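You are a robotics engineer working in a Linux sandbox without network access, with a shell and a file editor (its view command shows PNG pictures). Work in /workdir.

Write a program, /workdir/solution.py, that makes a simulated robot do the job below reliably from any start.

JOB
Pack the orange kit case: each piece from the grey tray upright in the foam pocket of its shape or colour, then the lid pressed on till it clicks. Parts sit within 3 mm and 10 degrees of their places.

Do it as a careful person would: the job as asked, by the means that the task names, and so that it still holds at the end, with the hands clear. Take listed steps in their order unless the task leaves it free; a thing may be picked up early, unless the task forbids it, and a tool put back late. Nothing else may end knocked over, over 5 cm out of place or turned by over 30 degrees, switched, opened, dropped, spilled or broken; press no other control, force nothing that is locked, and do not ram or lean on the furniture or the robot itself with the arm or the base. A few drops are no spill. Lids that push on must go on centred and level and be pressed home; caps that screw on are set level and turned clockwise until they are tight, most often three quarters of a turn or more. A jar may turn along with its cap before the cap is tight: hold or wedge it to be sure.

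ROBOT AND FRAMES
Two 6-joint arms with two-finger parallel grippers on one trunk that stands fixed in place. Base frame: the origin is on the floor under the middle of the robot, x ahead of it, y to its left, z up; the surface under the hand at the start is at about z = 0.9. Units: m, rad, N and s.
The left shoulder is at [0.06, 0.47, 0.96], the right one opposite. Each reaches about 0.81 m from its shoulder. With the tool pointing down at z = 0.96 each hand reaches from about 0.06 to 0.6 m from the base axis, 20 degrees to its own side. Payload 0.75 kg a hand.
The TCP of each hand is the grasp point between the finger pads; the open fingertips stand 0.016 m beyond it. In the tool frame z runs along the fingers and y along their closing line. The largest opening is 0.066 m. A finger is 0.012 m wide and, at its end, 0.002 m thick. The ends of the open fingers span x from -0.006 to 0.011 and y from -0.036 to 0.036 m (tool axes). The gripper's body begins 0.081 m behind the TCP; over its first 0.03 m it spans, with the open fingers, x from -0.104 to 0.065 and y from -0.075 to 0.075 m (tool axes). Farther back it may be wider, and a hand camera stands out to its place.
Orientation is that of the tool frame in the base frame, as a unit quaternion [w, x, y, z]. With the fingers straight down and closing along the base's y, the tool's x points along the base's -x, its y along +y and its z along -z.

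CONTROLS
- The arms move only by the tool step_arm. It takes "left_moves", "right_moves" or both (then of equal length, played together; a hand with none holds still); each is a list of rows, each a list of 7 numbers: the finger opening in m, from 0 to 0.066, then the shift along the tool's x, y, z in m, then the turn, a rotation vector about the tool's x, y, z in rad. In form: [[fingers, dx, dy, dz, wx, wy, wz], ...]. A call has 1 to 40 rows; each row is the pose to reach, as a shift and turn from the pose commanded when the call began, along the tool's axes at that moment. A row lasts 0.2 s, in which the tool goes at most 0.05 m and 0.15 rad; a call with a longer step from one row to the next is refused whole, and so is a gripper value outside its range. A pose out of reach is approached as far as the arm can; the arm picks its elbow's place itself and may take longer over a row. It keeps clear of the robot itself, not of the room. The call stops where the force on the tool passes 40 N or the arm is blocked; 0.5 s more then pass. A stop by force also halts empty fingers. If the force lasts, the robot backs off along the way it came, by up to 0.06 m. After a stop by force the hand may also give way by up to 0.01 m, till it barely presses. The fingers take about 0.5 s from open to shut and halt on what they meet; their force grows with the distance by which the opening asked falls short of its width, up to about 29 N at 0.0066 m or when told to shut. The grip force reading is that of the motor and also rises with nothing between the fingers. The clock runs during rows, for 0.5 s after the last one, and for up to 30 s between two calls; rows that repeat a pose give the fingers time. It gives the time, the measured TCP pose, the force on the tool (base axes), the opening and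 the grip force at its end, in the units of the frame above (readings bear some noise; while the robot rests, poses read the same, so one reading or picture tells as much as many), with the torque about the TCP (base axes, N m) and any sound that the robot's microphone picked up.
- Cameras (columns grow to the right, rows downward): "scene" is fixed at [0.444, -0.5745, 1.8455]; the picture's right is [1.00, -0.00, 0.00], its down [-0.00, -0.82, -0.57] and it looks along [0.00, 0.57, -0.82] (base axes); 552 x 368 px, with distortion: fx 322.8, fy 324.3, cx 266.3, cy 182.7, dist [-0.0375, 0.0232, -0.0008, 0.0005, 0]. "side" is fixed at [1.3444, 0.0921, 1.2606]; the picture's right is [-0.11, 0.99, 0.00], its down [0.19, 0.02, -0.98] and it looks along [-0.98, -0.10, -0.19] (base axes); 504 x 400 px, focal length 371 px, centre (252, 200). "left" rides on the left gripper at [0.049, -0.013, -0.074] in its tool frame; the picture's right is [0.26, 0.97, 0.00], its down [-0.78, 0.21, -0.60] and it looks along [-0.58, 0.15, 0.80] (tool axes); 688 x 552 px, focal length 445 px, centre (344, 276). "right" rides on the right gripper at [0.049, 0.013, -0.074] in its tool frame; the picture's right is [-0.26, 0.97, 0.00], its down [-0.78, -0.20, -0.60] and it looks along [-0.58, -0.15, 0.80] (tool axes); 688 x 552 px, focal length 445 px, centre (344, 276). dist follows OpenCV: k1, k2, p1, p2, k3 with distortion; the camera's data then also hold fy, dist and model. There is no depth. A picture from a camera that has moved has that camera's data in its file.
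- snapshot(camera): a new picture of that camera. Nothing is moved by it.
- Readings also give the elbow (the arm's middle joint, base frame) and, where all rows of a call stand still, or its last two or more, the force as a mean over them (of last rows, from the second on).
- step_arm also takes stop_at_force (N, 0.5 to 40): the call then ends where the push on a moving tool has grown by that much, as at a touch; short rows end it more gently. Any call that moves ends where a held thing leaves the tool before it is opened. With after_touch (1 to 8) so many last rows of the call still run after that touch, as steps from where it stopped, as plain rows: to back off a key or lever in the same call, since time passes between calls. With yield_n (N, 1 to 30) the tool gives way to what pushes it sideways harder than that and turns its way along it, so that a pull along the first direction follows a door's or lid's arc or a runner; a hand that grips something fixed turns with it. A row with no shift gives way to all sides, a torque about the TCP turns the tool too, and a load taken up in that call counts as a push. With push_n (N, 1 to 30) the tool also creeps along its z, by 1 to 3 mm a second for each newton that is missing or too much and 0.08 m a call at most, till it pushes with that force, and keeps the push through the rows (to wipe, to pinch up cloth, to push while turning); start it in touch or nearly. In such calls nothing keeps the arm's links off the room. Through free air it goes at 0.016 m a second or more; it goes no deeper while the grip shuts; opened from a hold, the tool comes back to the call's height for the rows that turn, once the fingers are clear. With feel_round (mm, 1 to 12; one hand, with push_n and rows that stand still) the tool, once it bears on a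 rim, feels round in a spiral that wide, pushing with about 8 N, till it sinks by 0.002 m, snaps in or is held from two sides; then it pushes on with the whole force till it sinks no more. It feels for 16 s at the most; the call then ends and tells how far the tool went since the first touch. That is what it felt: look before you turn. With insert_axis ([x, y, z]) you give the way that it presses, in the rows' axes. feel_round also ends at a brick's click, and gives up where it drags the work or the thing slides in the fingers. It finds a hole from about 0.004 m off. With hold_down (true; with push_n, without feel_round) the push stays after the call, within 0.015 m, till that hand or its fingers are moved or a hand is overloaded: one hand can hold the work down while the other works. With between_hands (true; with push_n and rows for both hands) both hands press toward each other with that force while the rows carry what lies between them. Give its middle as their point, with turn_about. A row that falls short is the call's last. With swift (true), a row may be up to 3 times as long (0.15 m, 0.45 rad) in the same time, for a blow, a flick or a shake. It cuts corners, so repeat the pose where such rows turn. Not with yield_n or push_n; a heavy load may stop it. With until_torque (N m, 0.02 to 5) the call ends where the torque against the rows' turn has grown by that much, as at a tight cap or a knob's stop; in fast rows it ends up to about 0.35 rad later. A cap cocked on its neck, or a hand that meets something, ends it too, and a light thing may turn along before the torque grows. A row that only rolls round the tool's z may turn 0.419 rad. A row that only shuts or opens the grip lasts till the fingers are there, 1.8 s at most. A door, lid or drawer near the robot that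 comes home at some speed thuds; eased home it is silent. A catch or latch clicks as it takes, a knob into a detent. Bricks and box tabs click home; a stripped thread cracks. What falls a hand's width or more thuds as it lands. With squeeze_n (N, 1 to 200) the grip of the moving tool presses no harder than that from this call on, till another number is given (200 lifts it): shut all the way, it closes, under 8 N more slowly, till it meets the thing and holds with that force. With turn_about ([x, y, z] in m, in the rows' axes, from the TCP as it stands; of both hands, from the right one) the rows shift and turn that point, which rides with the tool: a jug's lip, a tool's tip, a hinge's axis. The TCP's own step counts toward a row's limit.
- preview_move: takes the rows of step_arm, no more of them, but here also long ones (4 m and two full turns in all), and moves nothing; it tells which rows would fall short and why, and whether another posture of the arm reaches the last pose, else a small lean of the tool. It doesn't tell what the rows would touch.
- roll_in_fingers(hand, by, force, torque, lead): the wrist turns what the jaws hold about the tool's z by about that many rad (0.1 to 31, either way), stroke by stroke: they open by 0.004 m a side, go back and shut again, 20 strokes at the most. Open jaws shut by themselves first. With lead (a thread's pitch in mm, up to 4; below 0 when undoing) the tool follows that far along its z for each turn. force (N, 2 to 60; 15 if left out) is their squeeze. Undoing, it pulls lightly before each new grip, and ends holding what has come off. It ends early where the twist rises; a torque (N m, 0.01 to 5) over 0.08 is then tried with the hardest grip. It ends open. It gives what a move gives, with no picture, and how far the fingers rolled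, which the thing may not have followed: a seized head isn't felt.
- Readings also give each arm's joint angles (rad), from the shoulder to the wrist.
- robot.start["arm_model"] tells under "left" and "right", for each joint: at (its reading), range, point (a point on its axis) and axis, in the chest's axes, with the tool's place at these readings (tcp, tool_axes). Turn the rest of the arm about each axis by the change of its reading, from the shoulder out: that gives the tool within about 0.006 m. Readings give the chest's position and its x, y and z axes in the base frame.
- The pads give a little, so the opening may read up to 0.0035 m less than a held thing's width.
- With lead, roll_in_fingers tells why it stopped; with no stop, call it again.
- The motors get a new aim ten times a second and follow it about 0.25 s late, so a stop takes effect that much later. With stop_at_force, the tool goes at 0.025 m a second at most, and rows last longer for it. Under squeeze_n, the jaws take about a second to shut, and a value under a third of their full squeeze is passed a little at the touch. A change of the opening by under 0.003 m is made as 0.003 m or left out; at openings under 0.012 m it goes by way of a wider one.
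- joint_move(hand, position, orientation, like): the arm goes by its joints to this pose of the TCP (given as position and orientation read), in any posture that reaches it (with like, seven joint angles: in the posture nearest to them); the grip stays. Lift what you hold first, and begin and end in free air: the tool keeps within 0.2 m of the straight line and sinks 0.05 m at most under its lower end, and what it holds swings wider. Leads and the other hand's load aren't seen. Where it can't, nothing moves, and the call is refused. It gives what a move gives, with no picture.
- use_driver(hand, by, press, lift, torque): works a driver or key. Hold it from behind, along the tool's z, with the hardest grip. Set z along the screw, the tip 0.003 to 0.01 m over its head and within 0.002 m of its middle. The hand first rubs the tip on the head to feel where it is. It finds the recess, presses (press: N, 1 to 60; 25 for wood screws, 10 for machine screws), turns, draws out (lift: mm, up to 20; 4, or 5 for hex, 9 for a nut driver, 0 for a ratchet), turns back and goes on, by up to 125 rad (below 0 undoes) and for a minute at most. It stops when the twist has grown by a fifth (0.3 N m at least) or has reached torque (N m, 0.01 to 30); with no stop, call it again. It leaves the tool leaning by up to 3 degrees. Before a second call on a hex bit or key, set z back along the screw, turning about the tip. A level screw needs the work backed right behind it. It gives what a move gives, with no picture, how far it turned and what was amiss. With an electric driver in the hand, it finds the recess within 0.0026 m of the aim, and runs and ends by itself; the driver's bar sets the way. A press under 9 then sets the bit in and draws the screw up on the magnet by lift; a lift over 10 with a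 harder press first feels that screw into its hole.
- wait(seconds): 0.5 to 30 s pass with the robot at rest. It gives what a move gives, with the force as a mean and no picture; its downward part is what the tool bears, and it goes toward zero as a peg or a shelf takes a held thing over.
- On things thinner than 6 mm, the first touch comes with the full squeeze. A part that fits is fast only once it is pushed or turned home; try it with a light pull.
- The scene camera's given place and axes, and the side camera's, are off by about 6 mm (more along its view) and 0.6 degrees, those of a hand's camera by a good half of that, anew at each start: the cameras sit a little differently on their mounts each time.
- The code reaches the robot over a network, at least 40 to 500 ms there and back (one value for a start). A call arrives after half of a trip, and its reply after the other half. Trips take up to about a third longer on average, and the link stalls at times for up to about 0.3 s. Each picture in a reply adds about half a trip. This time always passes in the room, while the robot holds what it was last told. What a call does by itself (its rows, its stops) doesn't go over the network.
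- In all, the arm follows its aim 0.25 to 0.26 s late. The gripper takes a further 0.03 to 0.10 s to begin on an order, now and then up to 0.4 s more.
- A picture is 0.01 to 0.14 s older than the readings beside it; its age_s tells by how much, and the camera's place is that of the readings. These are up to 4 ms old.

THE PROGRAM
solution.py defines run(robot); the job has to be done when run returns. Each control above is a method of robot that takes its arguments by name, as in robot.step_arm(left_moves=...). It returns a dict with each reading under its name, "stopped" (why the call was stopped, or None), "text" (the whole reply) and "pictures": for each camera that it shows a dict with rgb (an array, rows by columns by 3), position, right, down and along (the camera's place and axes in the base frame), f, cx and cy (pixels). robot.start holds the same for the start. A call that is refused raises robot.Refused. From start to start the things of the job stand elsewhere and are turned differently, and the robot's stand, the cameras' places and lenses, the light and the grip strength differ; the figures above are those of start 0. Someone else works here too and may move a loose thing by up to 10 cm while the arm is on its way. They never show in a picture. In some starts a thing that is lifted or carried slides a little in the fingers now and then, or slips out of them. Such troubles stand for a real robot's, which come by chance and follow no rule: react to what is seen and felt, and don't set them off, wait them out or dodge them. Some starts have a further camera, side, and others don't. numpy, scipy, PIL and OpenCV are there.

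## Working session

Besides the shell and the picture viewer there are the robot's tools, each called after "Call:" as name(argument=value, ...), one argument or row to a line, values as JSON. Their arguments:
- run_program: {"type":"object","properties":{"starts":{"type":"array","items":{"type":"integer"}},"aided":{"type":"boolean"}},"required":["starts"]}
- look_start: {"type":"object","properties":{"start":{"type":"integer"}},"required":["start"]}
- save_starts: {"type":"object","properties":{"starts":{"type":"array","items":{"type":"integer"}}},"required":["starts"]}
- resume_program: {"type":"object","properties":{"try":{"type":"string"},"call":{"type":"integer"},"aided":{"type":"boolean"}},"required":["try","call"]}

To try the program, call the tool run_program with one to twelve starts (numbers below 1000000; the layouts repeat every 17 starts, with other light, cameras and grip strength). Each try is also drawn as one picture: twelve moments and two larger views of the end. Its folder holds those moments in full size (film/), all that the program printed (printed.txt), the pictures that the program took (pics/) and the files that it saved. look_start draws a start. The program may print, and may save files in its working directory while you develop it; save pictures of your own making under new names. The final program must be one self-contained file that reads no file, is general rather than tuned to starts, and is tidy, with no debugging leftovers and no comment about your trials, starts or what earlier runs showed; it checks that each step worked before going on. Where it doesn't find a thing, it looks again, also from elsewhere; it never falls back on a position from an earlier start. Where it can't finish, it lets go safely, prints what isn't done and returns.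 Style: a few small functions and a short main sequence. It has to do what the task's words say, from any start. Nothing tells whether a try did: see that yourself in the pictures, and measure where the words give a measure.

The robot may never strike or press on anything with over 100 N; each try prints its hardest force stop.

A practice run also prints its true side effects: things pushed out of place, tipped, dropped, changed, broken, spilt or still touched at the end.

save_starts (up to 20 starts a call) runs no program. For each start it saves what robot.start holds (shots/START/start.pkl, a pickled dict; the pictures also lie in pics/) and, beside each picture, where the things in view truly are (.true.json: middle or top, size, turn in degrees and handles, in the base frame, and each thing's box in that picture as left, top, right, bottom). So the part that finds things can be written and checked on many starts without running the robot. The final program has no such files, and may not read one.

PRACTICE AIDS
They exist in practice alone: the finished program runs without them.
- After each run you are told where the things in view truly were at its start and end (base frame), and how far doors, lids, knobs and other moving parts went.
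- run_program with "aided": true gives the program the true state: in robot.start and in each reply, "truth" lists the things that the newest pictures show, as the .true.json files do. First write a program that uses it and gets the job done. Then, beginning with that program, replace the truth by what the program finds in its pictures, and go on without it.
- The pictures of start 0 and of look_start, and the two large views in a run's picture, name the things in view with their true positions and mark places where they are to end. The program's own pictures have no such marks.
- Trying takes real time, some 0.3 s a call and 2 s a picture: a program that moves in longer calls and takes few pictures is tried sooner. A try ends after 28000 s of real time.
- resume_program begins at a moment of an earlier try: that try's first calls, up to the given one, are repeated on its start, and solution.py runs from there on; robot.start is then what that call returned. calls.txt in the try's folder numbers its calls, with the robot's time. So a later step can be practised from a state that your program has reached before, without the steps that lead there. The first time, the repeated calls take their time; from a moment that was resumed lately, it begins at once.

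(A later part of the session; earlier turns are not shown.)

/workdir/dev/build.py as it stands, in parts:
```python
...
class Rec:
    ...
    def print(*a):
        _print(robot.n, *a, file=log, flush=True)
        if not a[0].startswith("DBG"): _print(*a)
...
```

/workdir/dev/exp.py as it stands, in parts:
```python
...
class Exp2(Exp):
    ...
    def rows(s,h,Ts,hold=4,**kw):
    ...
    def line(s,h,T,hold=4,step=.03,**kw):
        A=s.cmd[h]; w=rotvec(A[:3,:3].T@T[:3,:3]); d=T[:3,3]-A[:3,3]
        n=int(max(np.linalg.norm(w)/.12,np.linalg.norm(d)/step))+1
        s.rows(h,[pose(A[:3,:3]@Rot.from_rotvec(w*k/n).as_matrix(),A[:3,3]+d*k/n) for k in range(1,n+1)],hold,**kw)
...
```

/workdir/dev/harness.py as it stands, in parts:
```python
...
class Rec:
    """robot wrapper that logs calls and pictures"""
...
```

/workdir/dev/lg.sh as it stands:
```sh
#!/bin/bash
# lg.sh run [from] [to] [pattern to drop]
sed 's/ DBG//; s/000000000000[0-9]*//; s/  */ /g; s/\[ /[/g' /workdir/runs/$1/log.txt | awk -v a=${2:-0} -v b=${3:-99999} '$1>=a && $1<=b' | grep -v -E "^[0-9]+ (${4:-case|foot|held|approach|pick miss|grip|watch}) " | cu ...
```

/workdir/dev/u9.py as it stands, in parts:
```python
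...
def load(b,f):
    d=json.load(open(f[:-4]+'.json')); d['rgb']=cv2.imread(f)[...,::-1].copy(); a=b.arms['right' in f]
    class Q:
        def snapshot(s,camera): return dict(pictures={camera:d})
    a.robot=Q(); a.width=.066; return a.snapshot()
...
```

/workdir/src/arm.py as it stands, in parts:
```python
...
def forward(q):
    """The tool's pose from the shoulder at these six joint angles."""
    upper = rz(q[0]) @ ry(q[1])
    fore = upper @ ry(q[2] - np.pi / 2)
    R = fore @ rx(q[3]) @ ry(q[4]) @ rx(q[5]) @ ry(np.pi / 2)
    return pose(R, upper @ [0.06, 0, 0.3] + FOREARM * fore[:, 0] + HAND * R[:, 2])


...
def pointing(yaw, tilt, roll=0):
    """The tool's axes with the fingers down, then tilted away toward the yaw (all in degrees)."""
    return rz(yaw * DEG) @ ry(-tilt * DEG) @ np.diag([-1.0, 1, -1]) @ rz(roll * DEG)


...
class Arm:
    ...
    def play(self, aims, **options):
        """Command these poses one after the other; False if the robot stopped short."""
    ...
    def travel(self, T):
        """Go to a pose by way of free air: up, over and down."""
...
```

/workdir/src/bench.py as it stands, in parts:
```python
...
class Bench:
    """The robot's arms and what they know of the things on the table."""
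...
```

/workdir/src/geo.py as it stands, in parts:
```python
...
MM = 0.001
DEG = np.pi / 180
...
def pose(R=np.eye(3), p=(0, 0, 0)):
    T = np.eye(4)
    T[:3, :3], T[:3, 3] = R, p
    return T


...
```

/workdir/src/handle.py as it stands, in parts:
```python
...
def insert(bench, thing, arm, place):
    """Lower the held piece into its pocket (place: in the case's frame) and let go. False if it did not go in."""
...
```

View /workdir/runs/027_start13/film.png

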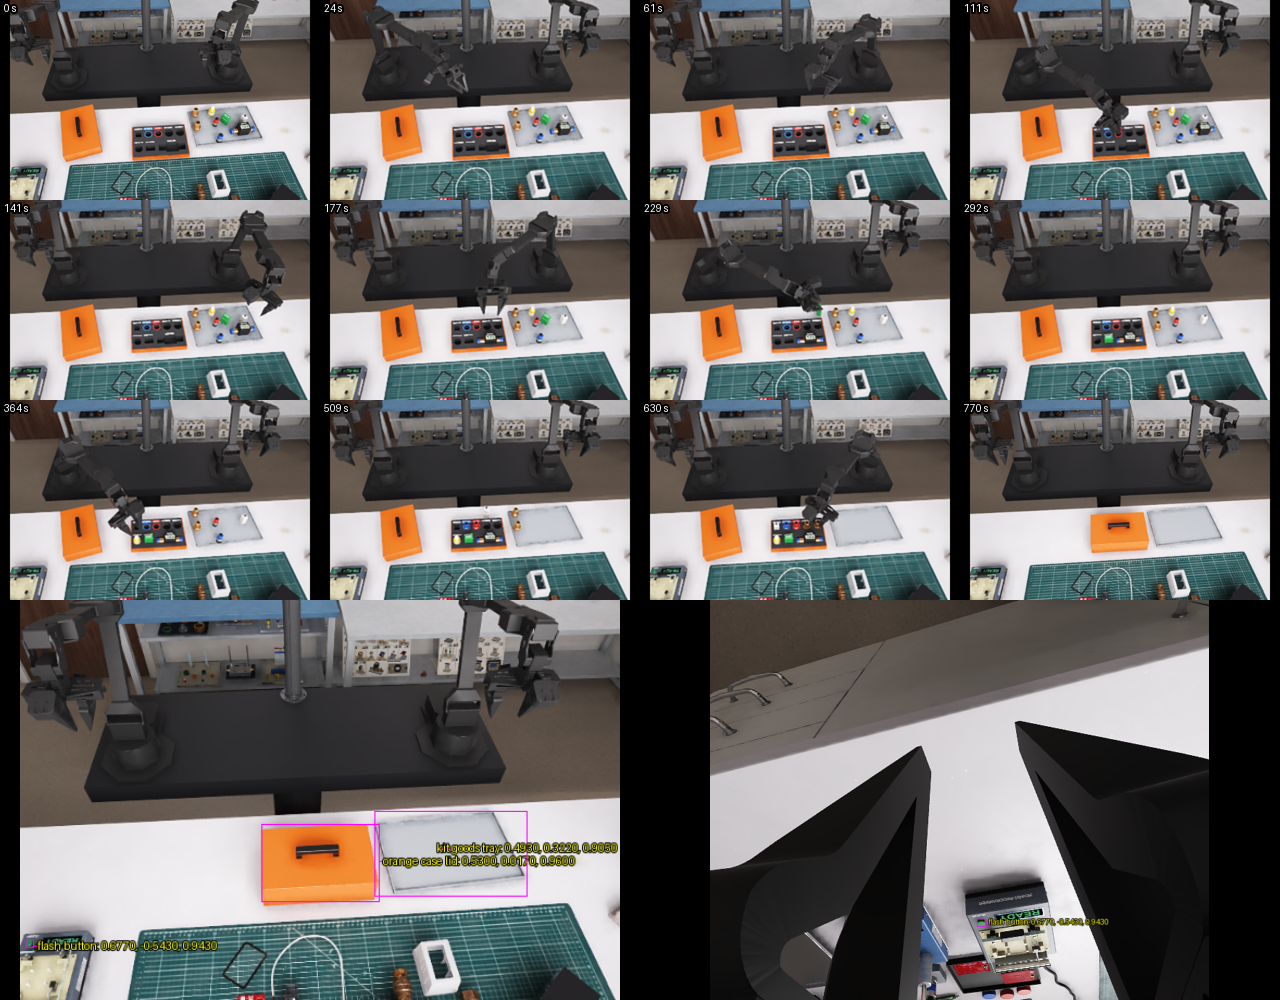

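```bash
cd /workdir; dev/lg.sh 027_start14 46 131 "case|foot" | cut -c1-110; echo ...; dev/lg.sh 027_start14 155 262 "case|foot|held" | grep -v -E "pick miss|grip|approach"| cut -c1-110; echo ...; dev/lg.sh 027_start14 319 509 "case|foot|held|seated" | cut -c1-110
```

```text
46 hook [-40.2 -6.3 11.4] [4.7 1.5 3.5]
52 found meter [586. 330. 927.7] 1 0.62 454
52 found battery [568.1 141.8 927. ] 2 0.76 198
52 found sealant [475.1 361.4 931.6] 2 0.53 345
52 found hot transmitter [548.4 230.6 928.9] 0 0.6 262
52 found cold transmitter [482.6 306.5 929.6] 0 0.63 266
52 found radio [540.7 136.8 913.9] 48 0.51 182
52 found union [488.5 187.4 925.3] 1 0.59 252
52 found union [599.4 222.9 924.6] 1 0.55 193
54 locate meter 0.55 565 True [583.2 330.1 929.7] 0.0
54 hop meter left slant 30 0.04 17.8 False [459.7 -31. ]
56 approach 0.73 225 [0.2 0.3 -0.2 -0.6 -1.5 -1.6]
62 pick miss [-0.3 -0.2 0. ]
63 grip 0.0398 0.04 20.1 [-0. -0.3 -0.3]
65 held meter 0.67 225 [-0.1 0. 0. -0.2 -0.4 -0.9]
67 held meter 0.69 225 [0.2 0.2 0.1 -0.1 -0. 0.3]
72 set down [0.6 -0.9 -1. ]
76 locate meter 0.55 555 False [460.5 -31.7 921.8] 0.2
78 locate meter 0.66 612 True [460.7 -31.5 921.4] 0.0
78 hop meter right slant 60 0.05 11.7 True [616.4 -29.1]
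81 approach 0.39 275 [-0. -0.5 -1. 1.4 -0.3 3.1]
84 pick miss [0.3 0.2 -0.6]
85 grip 0.0497 0.05 20.4 [0.1 -0. -1.6]
86 STOP step_arm stopped in row 8 (right hand): the held thing left the tool; the commanded pose is now the me
87 lost meter
92 found meter [476.1 -31.5 923.5] 1 0.62 588
94 locate battery 0.85 152 True [563.1 144.5 924.8] 0.0
94 gone radio 0.2 189
94 gone union 0.18 248
94 hop battery left slant 20 0.02 12.6 False [451.7 53. ]
97 approach 0.53 191 [0.4 -0.5 1.5 -0.1 -2.2 2.2]
100 pick miss [-1.7 0.5 2.4]
107 found radio [453. 309.2 932.8] 64 0.45 165
107 found union [488.5 187.5 924.6] 1 0.62 252
109 locate sealant 0.51 311 False [527.8 337.9 930.7] 0.3
111 locate sealant 0.53 341 True [526.5 339. 933. ] 0.0
111 hop sealant left slant 10 0.029 12.4 False [451.7 53. ]
113 approach 0.48 332 [0.1 -0.3 0.1 1.1 -0.4 -1.9]
115 pick miss [0.2 -0.4 0.7]
116 grip 0.0277 0.029 19.8 [0.4 0.2 -0.2]
118 held sealant 0.47 202 [-0. 1.1 -0. -0.9 -0. -0.1]
120 held sealant 0.43 202 [0.3 -1.8 -0. 0.8 0. -1. ]
126 set down [-0.8 -0.2 -0.5]
130 locate sealant 0.5 345 False [450.2 52.9 926.3] 1.3
...
157 locate hot transmitter 0.61 261 False [499. 60.6 925.1] 0.1
159 locate hot transmitter 0.61 264 True [498.4 60.7 926.8] 0.0
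159 hop hot transmitter right slant -35 0.021 9.8 True [551.2 -84.5]
192 seated hot transmitter 0.62 354 [0. 0.5 -0.2 0.2 0.1 0.2]
195 locate cold transmitter 0.67 207 True [480.2 306.8 931.8] 0.0
195 gone radio 0.18 135
195 hop cold transmitter left slant 40 0.021 12.6 False [451.7 -99. ]
210 set down [-0.4 -2.3 2.4]
214 found radio [776.7 318.3 913.9] 87 0.59 162
217 locate cold transmitter 0.55 259 False [452.5 -100.6 926. ] 0.4
219 locate cold transmitter 0.6 261 True [451.6 -101. 928.1] 0.0
219 hop cold transmitter right slant 20 0.021 5.3 True [553.7 -126.2]
249 seated cold transmitter 0.61 352 [-0.5 -0. -0. 0.7 -0.1 -0.1]
253 locate radio 0.45 217 False [787.4 349.7 928.2] 3.3
255 locate radio 0.48 202 False [794.7 310.5 935.6] 100.1
257 locate radio 0.56 168 False [768.1 357.1 935.5] 95.8
259 locate radio 0.54 160 False [794. 391.4 930.8] 91.4
261 locate radio 0.49 145 True [802. 382.7 921.6] 90.4
...
319 locate battery 0.84 198 False [559.9 141. 927.2] 0.9
321 locate battery 0.71 198 True [561.6 144.3 930.9] 0.0
321 hop battery left slant 50 0.02 16.1 False [463.7 -135. ]
323 approach 0.42 115 [0.1 -0.1 2.4 1. -1.9 0.8]
325 pick miss [-0.2 0.7 2.9]
332 locate sealant 0.66 242 False [449.9 52.5 926.7] 0.2
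334 locate sealant 0.51 338 True [450. 52.5 925.8] 0.0
334 hop sealant right slant 30 0.029 6.6 True [624.7 -165.8]
337 approach 0.42 334 [0.2 0.3 0.5 1.7 1.3 1.1]
340 pick miss [0.5 -0.8 -3.1]
343 grip 0.0276 0.029 19.6 [1.3 1. 0.8]
362 locate radio 0.58 174 False [793.3 366.7 896.6] 80.4
365 locate radio 0.5 177 True [794.4 317.2 934.3] 26.6
365 hop radio left slant 35 0.022 15.4 False [447.7 53. ]
368 approach 0.08 142 [-0. 0. -0.4 0.8 4. 3.3]
370 found radio [680.6 670.8 930.2] 0 0.5 92
372 locate meter 0.59 581 True [475.3 -30.7 921.9] 0.0
372 hop meter right slant -55 0.05 12.9 True [617.3 -29.1]
376 approach 0.49 422 [0.1 -0.1 -0.4 -0.1 -0.2 1. ]
380 pick miss [-0.5 0.9 -0.6]
381 grip 0.0497 0.05 20.0 [-0.7 0.5 -1. ]
402 locate battery 0.74 198 True [561.6 145.3 926.8] 0.0
402 hop battery left slant 20 0.02 11.8 False [459.7 41. ]
406 approach 0.76 189 [-0.1 -0.1 -0.2 0.7 -3.1 1.1]
409 pick miss [0.4 2. 1.4]
417 locate radio 0.45 151 False [712.2 590.3 931.9] 115.8
419 locate radio 0.4 162 True [709.6 589.5 931.8] 115.2
421 locate battery 0.65 198 False [565.3 143.2 926.2] 1.1
423 locate battery 0.78 198 False [562.3 140.1 925.2] 1.1
425 locate battery 0.67 198 True [562.1 142.7 929.1] 0.0
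425 hop battery left slant 20 0.02 11.0 False [459.7 41. ]
427 approach 0.78 160 [0.2 -0.2 1.7 0.3 -0.9 -1.6]
429 pick miss [-1.1 1.7 0. ]
432 grip 0.0192 0.02 20.0 [0.2 -0.5 -0.3]
439 set down [-0. 0.3 -0.7]
443 locate battery 0.54 198 False [458.8 40.8 922.4] 1.0
445 locate battery 0.8 198 False [456.1 40. 921.1] 1.3
447 locate battery 0.78 198 False [460.7 43.8 919.1] 2.2
449 locate battery 0.74 198 False [457.1 38.3 919.5] 1.1
451 locate battery 0.8 154 False [460.6 43.8 919.1] 1.1
453 locate battery 0.73 198 False [457.2 38.3 919.6] 1.0
455 locate battery 0.79 154 False [460.7 43.7 919.2] 1.1
457 locate radio 0.53 162 True [710.7 588.6 926.8] 103.8
459 locate battery 0.83 198 False [456. 40. 920.9] 1.1
461 locate battery 0.78 198 False [460.7 43.3 919.6] 2.0
463 locate battery 0.74 198 False [457.2 38.2 919.4] 0.9
465 locate battery 0.8 154 False [460.8 43.9 919.1] 1.1
467 locate battery 0.73 198 False [456.9 38.3 919.4] 0.9
469 locate battery 0.8 154 False [460.5 43.8 918.9] 1.1
471 locate battery 0.74 198 False [457.1 38.2 919.4] 1.0
473 locate radio 0.43 179 True [710. 587.4 924.4] 102.2
475 locate battery 0.52 198 True [457.3 42.1 924.7] 0.0
475 hop battery right slant 40 0.036 6.5 True [621.6 -118.6]
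479 approach 0.56 113 [-0.2 0. 1. 3. 0.5 2.3]
480 pick miss [1.4 -0.2 0.3]
481 grip 0.0351 0.036 19.9 [2. -0.3 -0.2]
503 locate radio 0.64 184 False [712. 587.7 922.3] 103.9
505 locate radio 0.44 179 True [709.8 587.6 923.7] 95.7
507 locate radio 0.49 203 True [709.7 587.6 924.3] 100.4
509 Not in place: radio, lid
```

```bash
cd /workdir/dev; python pp.py 027_start14 52 107 214 253 370 417
```

```text
(no output)
```

View /workdir/v/a.png

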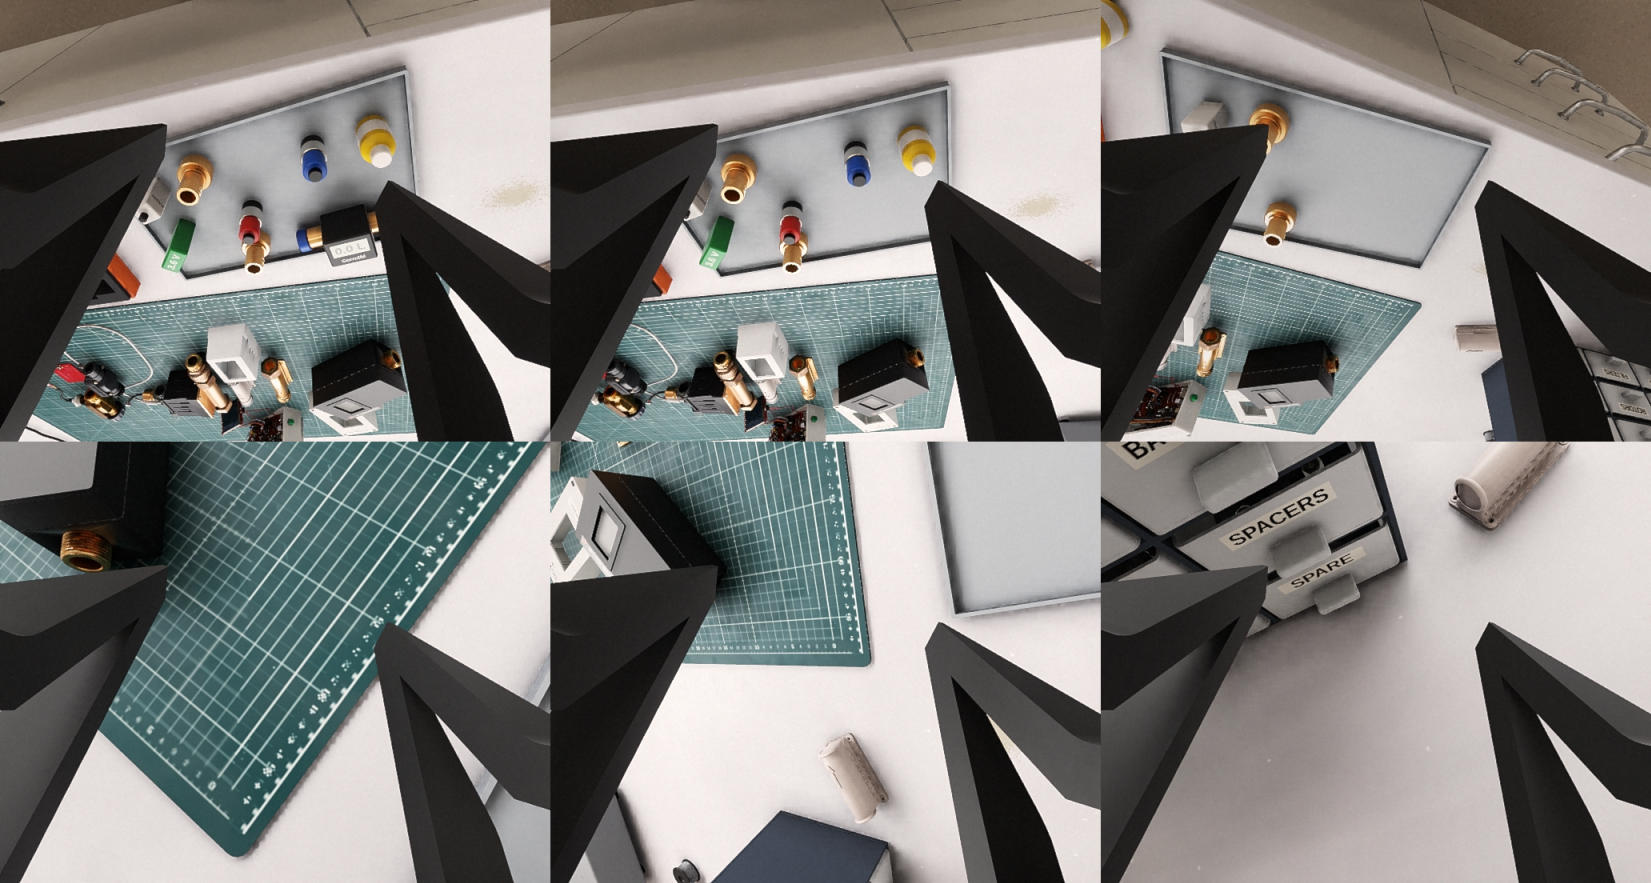

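```bash
cd /workdir; cat > solution.py <<'E'
import sys; sys.path.insert(0,'/workdir/dev')
from harness import *
from task import *
def run(robot):
    robot=Rec(robot,500); b=Bench(robot); rng=np.random.default_rng(0); data=[]
    try:
        for a in b.arms: a.travel(a.home)
        for a,s in zip(b.arms,(1,-1)):
            for p,tilt,dy in (((.56,.14),25,0),((.36,.42),0,0),((.52,.0),45,-40)):
                p=np.array([p[0],p[1]*s,1.02]); a.travel(pose(pointing(np.arctan2(*(p-a.shoulder)[1::-1])/DEG+dy*s,tilt),p)); q0=a.q.copy(); rows=[]
                c=q0-a.sag
                for k in range(28):
                    d=rng.uniform(-1,1,6)*[.02,.035,.035,.03,.03,.03]; before=a.q; n=(2,2,2,6)[k%4]
                    a.play([forward(c+d)]*n); rows.append((before,c+d,a.q,n,np.array(a.reply[a.side+'_joint angles'])))
                data.append((a.side,rows))
            a.travel(a.home)
    except Exception: traceback.print_exc(file=sys.stdout)
    pickle.dump(data,open('hyst.pkl','wb'))
E
```

```text
(no output)
```

Call:
run_program(
  starts=[14,1],
  aided=true,
)

```text
start 14: the program ran to its end; ended at 253 s after 182 calls; force stops 0; side effects: none; picture: runs/028_start14/film.png
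truly, at the start (base frame, m): trial meter middle [0.588, 0.323, 0.927], turned 99.0 degrees; spare battery pack middle [0.564, 0.138, 0.929], turned 140.0 degrees; sealant bottle middle [0.479, 0.357, 0.93], turned -84.0 degrees; pipe union middle [0.596, 0.217, 0.927], turned 93.0 degrees; pipe union middle [0.487, 0.185, 0.927], turned -94.0 degrees; hot line transmitter middle [0.547, 0.226, 0.93], turned -123.0 degrees; cold line transmitter middle [0.484, 0.302, 0.93], turned -84.0 degrees; radio module middle [0.5, 0.135, 0.93], turned -165.0 degrees; orange case lid middle [0.57, -0.385, 0.936], turned 86.0 degrees; kit goods tray middle [0.538, 0.247, 0.905], turned -84.0 degrees; orange kit case middle [0.615, -0.08, 0.915], turned -90.0 degrees
truly, at the end (base frame, m): trial meter middle [0.588, 0.323, 0.927], turned 99.0 degrees; spare battery pack middle [0.564, 0.138, 0.929], turned 140.0 degrees; sealant bottle middle [0.479, 0.357, 0.93], turned -84.0 degrees; pipe union middle [0.596, 0.217, 0.927], turned 93.0 degrees; pipe union middle [0.487, 0.185, 0.927], turned -94.0 degrees; hot line transmitter middle [0.547, 0.226, 0.93], turned -123.0 degrees; cold line transmitter middle [0.484, 0.302, 0.93], turned -84.0 degrees; radio module middle [0.5, 0.135, 0.93], turned -165.0 degrees; orange case lid middle [0.57, -0.385, 0.936], turned 86.0 degrees; kit goods tray middle [0.538, 0.247, 0.905], turned -84.0 degrees
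truly, parts that move: brass union nut turns from 0 (shut) to 360 (open) degrees: 0 at the start, 0 to 0 on the way, 0 at the end; flash button slides from 0 (shut) to 2 (open) mm: -0 at the start, -0 to -0 on the way, -0 at the end

start 1: the program ran to its end; ended at 307 s after 182 calls; force stops 0; side effects: none; picture: runs/028_start1/film.png
truly, at the start (base frame, m): trial meter middle [0.516, 0.344, 0.927], turned -87.0 degrees; spare battery pack middle [0.405, 0.222, 0.929], turned -94.0 degrees; sealant bottle middle [0.438, 0.372, 0.93], turned 92.0 degrees; pipe union middle [0.525, 0.196, 0.927], turned 115.0 degrees; pipe union middle [0.466, 0.17, 0.927], turned -90.0 degrees; hot line transmitter middle [0.469, 0.286, 0.93], turned -94.0 degrees; cold line transmitter middle [0.468, 0.228, 0.93], turned -55.0 degrees; radio module middle [0.58, 0.286, 0.926], turned 94.0 degrees; orange case lid middle [0.575, -0.343, 0.938], turned -178.0 degrees; kit goods tray middle [0.474, 0.272, 0.905], turned -87.0 degrees; orange kit case middle [0.515, -0.03, 0.915], turned -90.0 degrees; printed meter cover middle [0.715, 0.173, 0.928], turned 2.0 degrees
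truly, at the end (base frame, m): trial meter middle [0.516, 0.344, 0.927], turned -87.0 degrees; spare battery pack middle [0.405, 0.222, 0.929], turned -94.0 degrees; sealant bottle middle [0.438, 0.372, 0.93], turned 92.0 degrees; pipe union middle [0.525, 0.196, 0.927], turned 115.0 degrees; pipe union middle [0.466, 0.17, 0.927], turned -90.0 degrees; hot line transmitter middle [0.469, 0.286, 0.93], turned -94.0 degrees; cold line transmitter middle [0.468, 0.228, 0.93], turned -55.0 degrees; radio module middle [0.58, 0.286, 0.926], turned 94.0 degrees; orange case lid middle [0.575, -0.343, 0.938], turned -178.0 degrees; kit goods tray middle [0.474, 0.272, 0.905], turned -87.0 degrees; flash button middle [0.627, -0.593, 0.943], slid to -0.0 (shut 0.0, open 0.002); failed resin print middle [0.627, 0.614, 0.917], turned -65.0 degrees
truly, parts that move: flash button slides from 0 (shut) to 2 (open) mm: -0 at the start, -0 to -0 on the way, -0 at the end; brass union nut turns from 0 (shut) to 360 (open) degrees: 0 at the start, 0 to 0 on the way, 0 at the end; back nuts drawer slides from 0 (shut) to 105 (open) mm: 0 at the start, 0 to 0 on the way, 0 at the end; programmer lid turns from 0 (shut) to 105 (open) degrees: -0 at the start, -0 to -0 on the way, -0 at the end
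```

```bash
cd /workdir/dev; cat > u18.py <<'E'
import pickle,numpy as np,cv2
np.set_printoptions(precision=1,suppress=True,linewidth=170)
D=[(s,)+d for s in (14,1) for d in pickle.load(open(f'../runs/028_start{s}/hyst.pkl','rb'))]
W=270;H=130; im=np.full((12*H,6*W,3),255,np.uint8)
for i,(s,side,rows) in enumerate(D):
    B,A,Q=(np.array([r[k] for r in rows])*1000 for k in range(3)); n=np.array([r[3] for r in rows]); out=[]
    for j in range(6):
        x=(A-B)[:,j]; y=(Q-B)[:,j]; o=np.array([j*W+W//2,i*H+H//2])
        cv2.line(im,(j*W,int(o[1])),(j*W+W,int(o[1])),(200,200,200)); cv2.line(im,(int(o[0]),i*H),(int(o[0]),i*H+H),(200,200,200))
        for a,b,k in zip(x,y,n): cv2.circle(im,tuple((o+[a*2,-b*1.5]).astype(int).tolist()),2,(0,0,255) if k==6 else (0,0,0),-1)
        e=(A-Q)[:,j]; up,dn=y>2,y<-2
        out.append(f'{-(e[up].mean()+e[dn].mean())/2:5.1f} {(e[up].mean()-e[dn].mean())/2:4.1f} ({e[up].std():.1f},{e[dn].std():.1f})')
    print(s,side[0],' | '.join(out),Q.mean(0)/1000)
cv2.imwrite('../v/a.png',im)
E
python u18.py 2>/dev/null
```

```text
14 l  -2.1  2.5 (1.7,3.4) |  26.3 10.6 (11.4,10.1) |  11.2  5.9 (17.9,16.6) |   0.2  1.8 (1.1,3.0) |   2.0 -2.3 (8.8,9.7) |  -1.6  4.1 (4.0,3.9) [-0.6  0.6  0.9 -0.   1.2  0. ]
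14 l  -2.7  2.6 (3.1,4.1) |  10.7  7.2 (2.9,3.0) |   9.8  6.5 (4.4,4.0) |   0.5  2.3 (2.6,2.4) |   0.2  0.4 (1.9,3.9) |  -1.7  5.0 (3.6,3.9) [-0.2 -0.2  1.9  0.   1.4 -0. ]
14 l   0.9  2.1 (2.0,1.5) |  16.5  8.7 (5.5,12.7) |  21.1 -3.3 (14.8,11.6) |   3.1  3.3 (3.6,2.8) |  -2.1  0.2 (7.9,8.1) |   6.0  4.6 (6.9,5.8) [-0.6  0.8  0.7 -0.6  1.2  0.9]
14 r   0.2  4.2 (2.1,3.4) |  22.9 12.1 (6.9,6.5) |  11.2  2.0 (9.6,12.5) |   1.3  2.9 (2.6,2.8) |   3.2  1.3 (5.5,6.5) |   0.6  4.6 (3.2,4.3) [ 0.6  0.6  0.9  0.   1.2 -0. ]
14 r  -2.4  4.1 (4.2,3.5) |   8.0  6.8 (3.2,3.4) |  10.9  7.6 (3.5,3.2) |   0.1  2.9 (1.7,1.9) |   2.0  1.9 (3.7,3.7) |  -2.8  4.9 (5.6,4.5) [ 0.2 -0.2  1.9  0.   1.4 -0. ]
14 r  -1.0  2.7 (1.4,2.1) |  21.4  9.2 (9.9,6.7) |  21.8  1.9 (12.2,18.2) |  -1.8  2.4 (3.4,3.4) |  -1.6 -1.3 (6.9,8.5) |  -6.1  4.4 (7.9,4.6) [ 0.6  0.8  0.6  0.6  1.2 -0.9]
1 l  -0.9  4.8 (2.0,2.2) |  19.9 11.6 (3.6,9.9) |  12.9  7.9 (12.0,9.2) |   0.0  1.5 (2.8,3.2) |   4.0 -0.6 (9.9,4.1) |  -1.4  5.1 (3.4,3.1) [-0.6  0.6  0.9 -0.   1.2 -0. ]
1 l   0.3  6.4 (2.7,2.7) |  10.9  7.5 (2.4,3.5) |   9.3  8.0 (3.3,2.5) |   0.5  0.8 (1.2,2.4) |   1.2  1.5 (2.5,3.4) |  -0.1  4.9 (4.1,2.6) [-0.2 -0.2  1.9  0.   1.4 -0. ]
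1 l  -0.9  4.1 (3.2,1.2) |  26.0 11.4 (9.2,7.6) |  12.0 -1.3 (10.2,15.3) |   4.9  2.2 (3.8,3.0) |   1.7  0.8 (4.9,8.4) |   0.4  3.4 (4.4,7.1) [-0.6  0.8  0.6 -0.6  1.2  0.9]
1 r  -0.2  3.7 (2.1,3.1) |  19.9  8.6 (7.4,9.0) |  16.5  3.8 (11.3,8.1) |  -0.7  1.6 (2.6,3.0) |  -0.7  0.0 (5.7,7.8) |   0.3  4.5 (4.4,4.1) [ 0.6  0.6  0.9 -0.   1.2 -0. ]
1 r  -0.5  5.6 (2.3,1.6) |  11.2  8.4 (3.3,2.8) |   8.4  7.2 (2.0,6.1) |  -0.7  1.5 (2.4,3.2) |   1.2  0.5 (2.6,2.8) |  -0.2  4.0 (4.0,4.1) [ 0.2 -0.2  1.9 -0.   1.4 -0. ]
1 r   0.5  4.9 (1.5,1.4) |  23.9 11.7 (4.7,11.1) |  10.5  5.9 (7.7,11.9) |  -5.3  3.4 (2.9,2.7) |   1.5 -0.4 (3.8,5.9) |  -1.1  4.3 (4.7,5.9) [ 0.6  0.8  0.6  0.6  1.2 -0.9]
```

View /workdir/v/a.png

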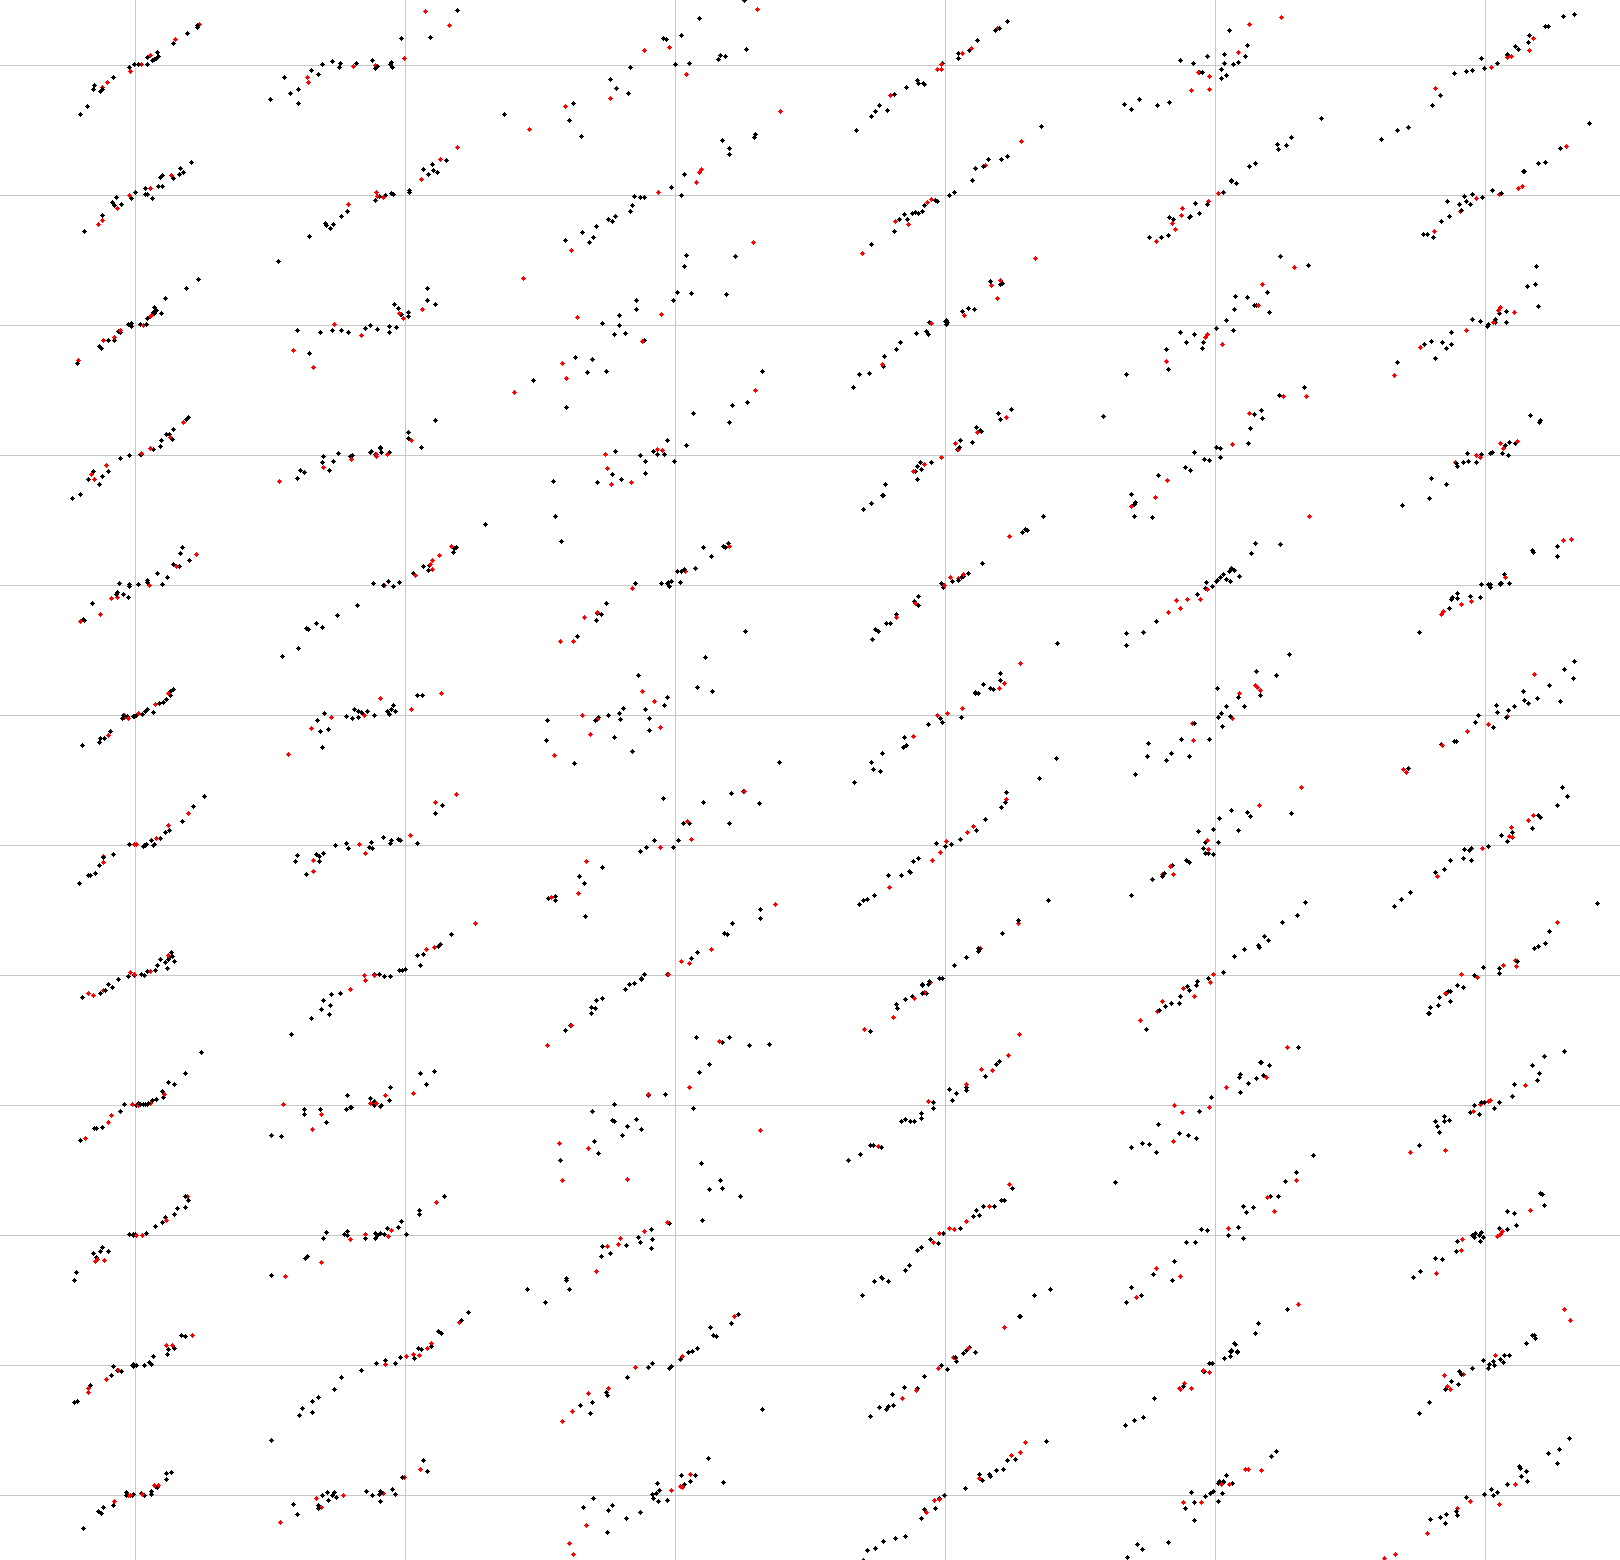

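```bash
cd /workdir/dev; cat > u19.py <<'E'
from harness import *
from task import *
D=[(s,)+d for s in (14,1) for d in pickle.load(open(f'../runs/028_start{s}/hyst.pkl','rb'))]
W=270;H=130; im=np.full((12*H,6*W,3),255,np.uint8)
for i,(s,side,rows) in enumerate(D):
    B,A,Q=(np.array([r[k] for r in rows])*1000 for k in range(3)); n=np.array([r[3] for r in rows]); out=[]
    Jr=np.array([np.delete(r[4],2)*([-1,1,1,-1,1,-1] if side=='left' else 1) for r in rows])*1000
    dp=np.array([(forward(a/1000)-forward(b/1000))[:3,3] for a,b in zip(Jr,Q)])/MM
    print('   joint-IK',(Jr-Q).mean(0),(Jr-Q).std(0),'pos',dp.mean(0),dp.std(0))
    B,A,Q,n=Jr[:-1],A[1:],Jr[1:],n[1:]
    for j in range(6):
        x=(A-B)[:,j]; y=(Q-B)[:,j]; o=np.array([j*W+W//2,i*H+H//2])
        cv2.line(im,(j*W,int(o[1])),(j*W+W,int(o[1])),(200,200,200)); cv2.line(im,(int(o[0]),i*H),(int(o[0]),i*H+H),(200,200,200))
        for a,b,k in zip(x,y,n): cv2.circle(im,tuple((o+[a*2,-b*1.5]).astype(int).tolist()),2,(0,0,255) if k==6 else (0,0,0),-1)
        e=(A-Q)[:,j]; up,dn=y>3,y<-3
        out.append(f'{-(e[up].mean()+e[dn].mean())/2:5.1f} {(e[up].mean()-e[dn].mean())/2:4.1f} ({e[up].std():.1f},{e[dn].std():.1f})')
    print(s,side[0],' | '.join(out))
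cv2.imwrite('../v/a.png',im)
E
python u19.py 2>/dev/null
```

```text
   joint-IK [ 0.2  1.9 -2.5  0.2  1.3  0.8] [0.5 1.2 1.8 0.8 1.6 1.1] pos [ 0.3 -0.  -0.3] [0.2 0.3 0.4]
14 l  -1.7  2.5 (1.7,3.5) |  28.1 13.2 (7.9,6.7) |   9.2  5.1 (16.7,16.9) |   0.7  2.4 (1.3,2.6) |   2.2 -1.1 (8.0,10.1) |  -1.1  4.5 (2.5,3.5)
   joint-IK [-0.   1.6 -2.3  0.2  1.3  0.6] [0.9 1.  0.9 0.9 0.9 1. ] pos [ 0.4 -0.   0.2] [0.2 0.2 0.3]
14 l  -2.1  3.4 (2.7,2.3) |  12.7  7.6 (3.1,2.3) |   7.3  6.7 (4.2,4.3) |   1.0  2.2 (2.2,2.4) |   1.5  0.7 (2.0,3.8) |  -1.9  5.0 (3.1,2.4)
   joint-IK [-0.1  2.2 -2.9  0.9  0.8  0.4] [0.5 1.2 2.7 1.2 2.  1.1] pos [ 0.2 -0.2 -0.5] [0.3 0.3 0.4]
14 l   0.9  1.8 (1.6,1.7) |  18.6  8.6 (5.2,7.8) |  18.2 -2.3 (14.4,11.7) |   3.8  3.3 (3.5,2.9) |  -1.4  0.3 (6.2,6.8) |   6.7  5.0 (6.4,5.5)
   joint-IK [ 0.1  2.4 -3.3  0.1  1.8 -0.6] [0.6 0.9 2.1 1.2 1.8 1. ] pos [ 0.3  0.2 -0.3] [0.2 0.3 0.4]
14 r   0.1  3.8 (2.1,3.6) |  25.9 13.0 (6.4,5.2) |   7.7  5.1 (6.7,12.0) |   1.2  2.4 (2.3,2.4) |   5.5  1.2 (5.7,5.9) |   0.3  4.6 (3.5,4.1)
   joint-IK [-0.1  2.  -2.6  0.4  1.6 -0.9] [0.8 0.9 0.7 0.8 1.  1.2] pos [0.4 0.1 0.2] [0.2 0.2 0.3]
14 r  -2.2  3.3 (4.0,4.0) |   9.8  7.5 (2.3,3.6) |   8.1  7.2 (3.1,4.2) |   0.4  2.7 (1.6,2.0) |   3.8  1.6 (4.0,3.6) |  -3.7  4.7 (5.3,4.6)
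   joint-IK [ 0.3  2.4 -3.5 -1.3  1.6  0.3] [0.9 1.6 3.  1.1 2.2 1.4] pos [ 0.1  0.2 -0.5] [0.4 0.4 0.5]
14 r  -1.1  2.5 (1.1,1.7) |  20.1 11.5 (8.2,6.3) |  20.6  4.1 (11.6,14.3) |  -3.0  2.7 (3.2,4.1) |  -0.8 -2.7 (6.7,5.8) |  -6.0  5.2 (8.7,4.5)
   joint-IK [ 0.1  2.2 -3.2  0.4  1.9  0.6] [0.7 1.1 2.1 1.3 1.6 1.2] pos [ 0.3 -0.1 -0.2] [0.2 0.3 0.4]
1 l  -0.9  4.7 (2.2,2.5) |  23.2 11.7 (3.6,9.5) |   9.4  8.7 (12.6,10.9) |   0.3  1.2 (2.2,2.7) |   6.1 -0.2 (11.2,4.2) |  -0.4  5.0 (2.8,3.1)
   joint-IK [ 0.1  1.9 -2.2 -0.2  1.4  0.9] [0.8 0.7 1.1 1.1 0.9 1.1] pos [ 0.4 -0.1  0.1] [0.2 0.2 0.3]
1 l   0.4  6.5 (2.8,3.0) |  12.7  7.7 (2.4,3.6) |   7.3  8.1 (2.9,2.3) |   0.1  1.1 (1.1,2.2) |   2.7  1.5 (2.6,3.4) |   0.1  6.0 (2.7,2.4)
   joint-IK [ 0.   2.5 -3.9  1.   1.6 -0.4] [0.6 1.8 3.6 1.2 2.3 1.5] pos [ 0.3 -0.1 -0.4] [0.3 0.3 0.4]
1 l  -0.1  3.6 (3.2,1.2) |  26.9 13.6 (5.7,8.4) |   8.2 -1.4 (12.3,14.7) |   5.8  3.1 (3.3,2.5) |   3.6  0.4 (4.3,9.3) |   0.1  4.1 (5.1,6.2)
   joint-IK [-0.2  2.4 -3.3 -0.1  1.9 -0.9] [0.7 0.9 2.1 1.1 1.8 1.1] pos [ 0.3  0.  -0.3] [0.3 0.3 0.4]
1 r  -0.6  3.3 (2.1,2.7) |  22.7 12.4 (2.4,4.9) |  13.0  5.2 (13.0,7.4) |  -0.6  1.4 (3.3,3.1) |   1.3  1.3 (4.3,6.0) |  -0.2  4.6 (4.0,3.3)
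   joint-IK [ 0.2  1.7 -2.2 -0.2  1.3 -0.5] [0.9 0.9 1.  0.9 0.9 1.2] pos [0.4 0.1 0.1] [0.2 0.3 0.2]
1 r  -0.4  5.3 (2.2,2.1) |  12.7  8.4 (3.2,3.2) |   7.3  8.3 (2.2,2.8) |  -0.7  1.7 (2.3,2.8) |   2.5  0.9 (2.6,3.1) |  -0.8  4.9 (4.6,3.6)
   joint-IK [ 0.4  2.2 -3.6 -1.4  1.5  0.8] [0.7 1.6 2.9 1.2 1.9 1.3] pos [ 0.1  0.2 -0.3] [0.4 0.3 0.5]
1 r   0.9  4.5 (1.6,1.8) |  27.1 14.6 (1.7,5.3) |   6.6  5.6 (7.5,8.6) |  -6.8  3.3 (2.3,2.8) |   3.7 -0.1 (4.0,5.3) |   0.7  4.4 (4.6,3.7)
```

```bash
cd /workdir; ls; wc -l src/*; ls dev; ls runs | tail -20
```

```text
__pycache__
dev
mont.py
pics
runs
shots
solution.py
src
start0
v
      0 src/__pycache__
    228 src/arm.py
    186 src/bench.py
     62 src/calib.py
     75 src/find.py
     79 src/geo.py
    114 src/handle.py
      6 src/head.txt
     75 src/lid.py
     78 src/plan.py
    178 src/see.py
     97 src/shape.py
    171 src/task.py
     74 src/things.py
   1423 total
__pycache__
build.py
case_P.pkl
ed.py
exp.py
exp_pack.py
harness.py
kin.py
kin0.pkl
lg.sh
old
pp.py
u1.py
u10.py
u11.py
u12.py
u13.py
u14.py
u15.py
u16.py
u17.py
u18.py
u19.py
u2.py
u3.py
u4.py
u5.py
u6.py
u7.py
u8.py
u9.py
util.py
011_start0
012_start0
013_start0
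014_start0
015_start0
016_start0
017_start0
018_start0
019_start0
020_start0
021_start0
022_start0
023_start0
024_start1
025_start1
026_start13
027_start13
027_start14
028_start1
028_start14wc: src/__pycache__: Is a directory
```

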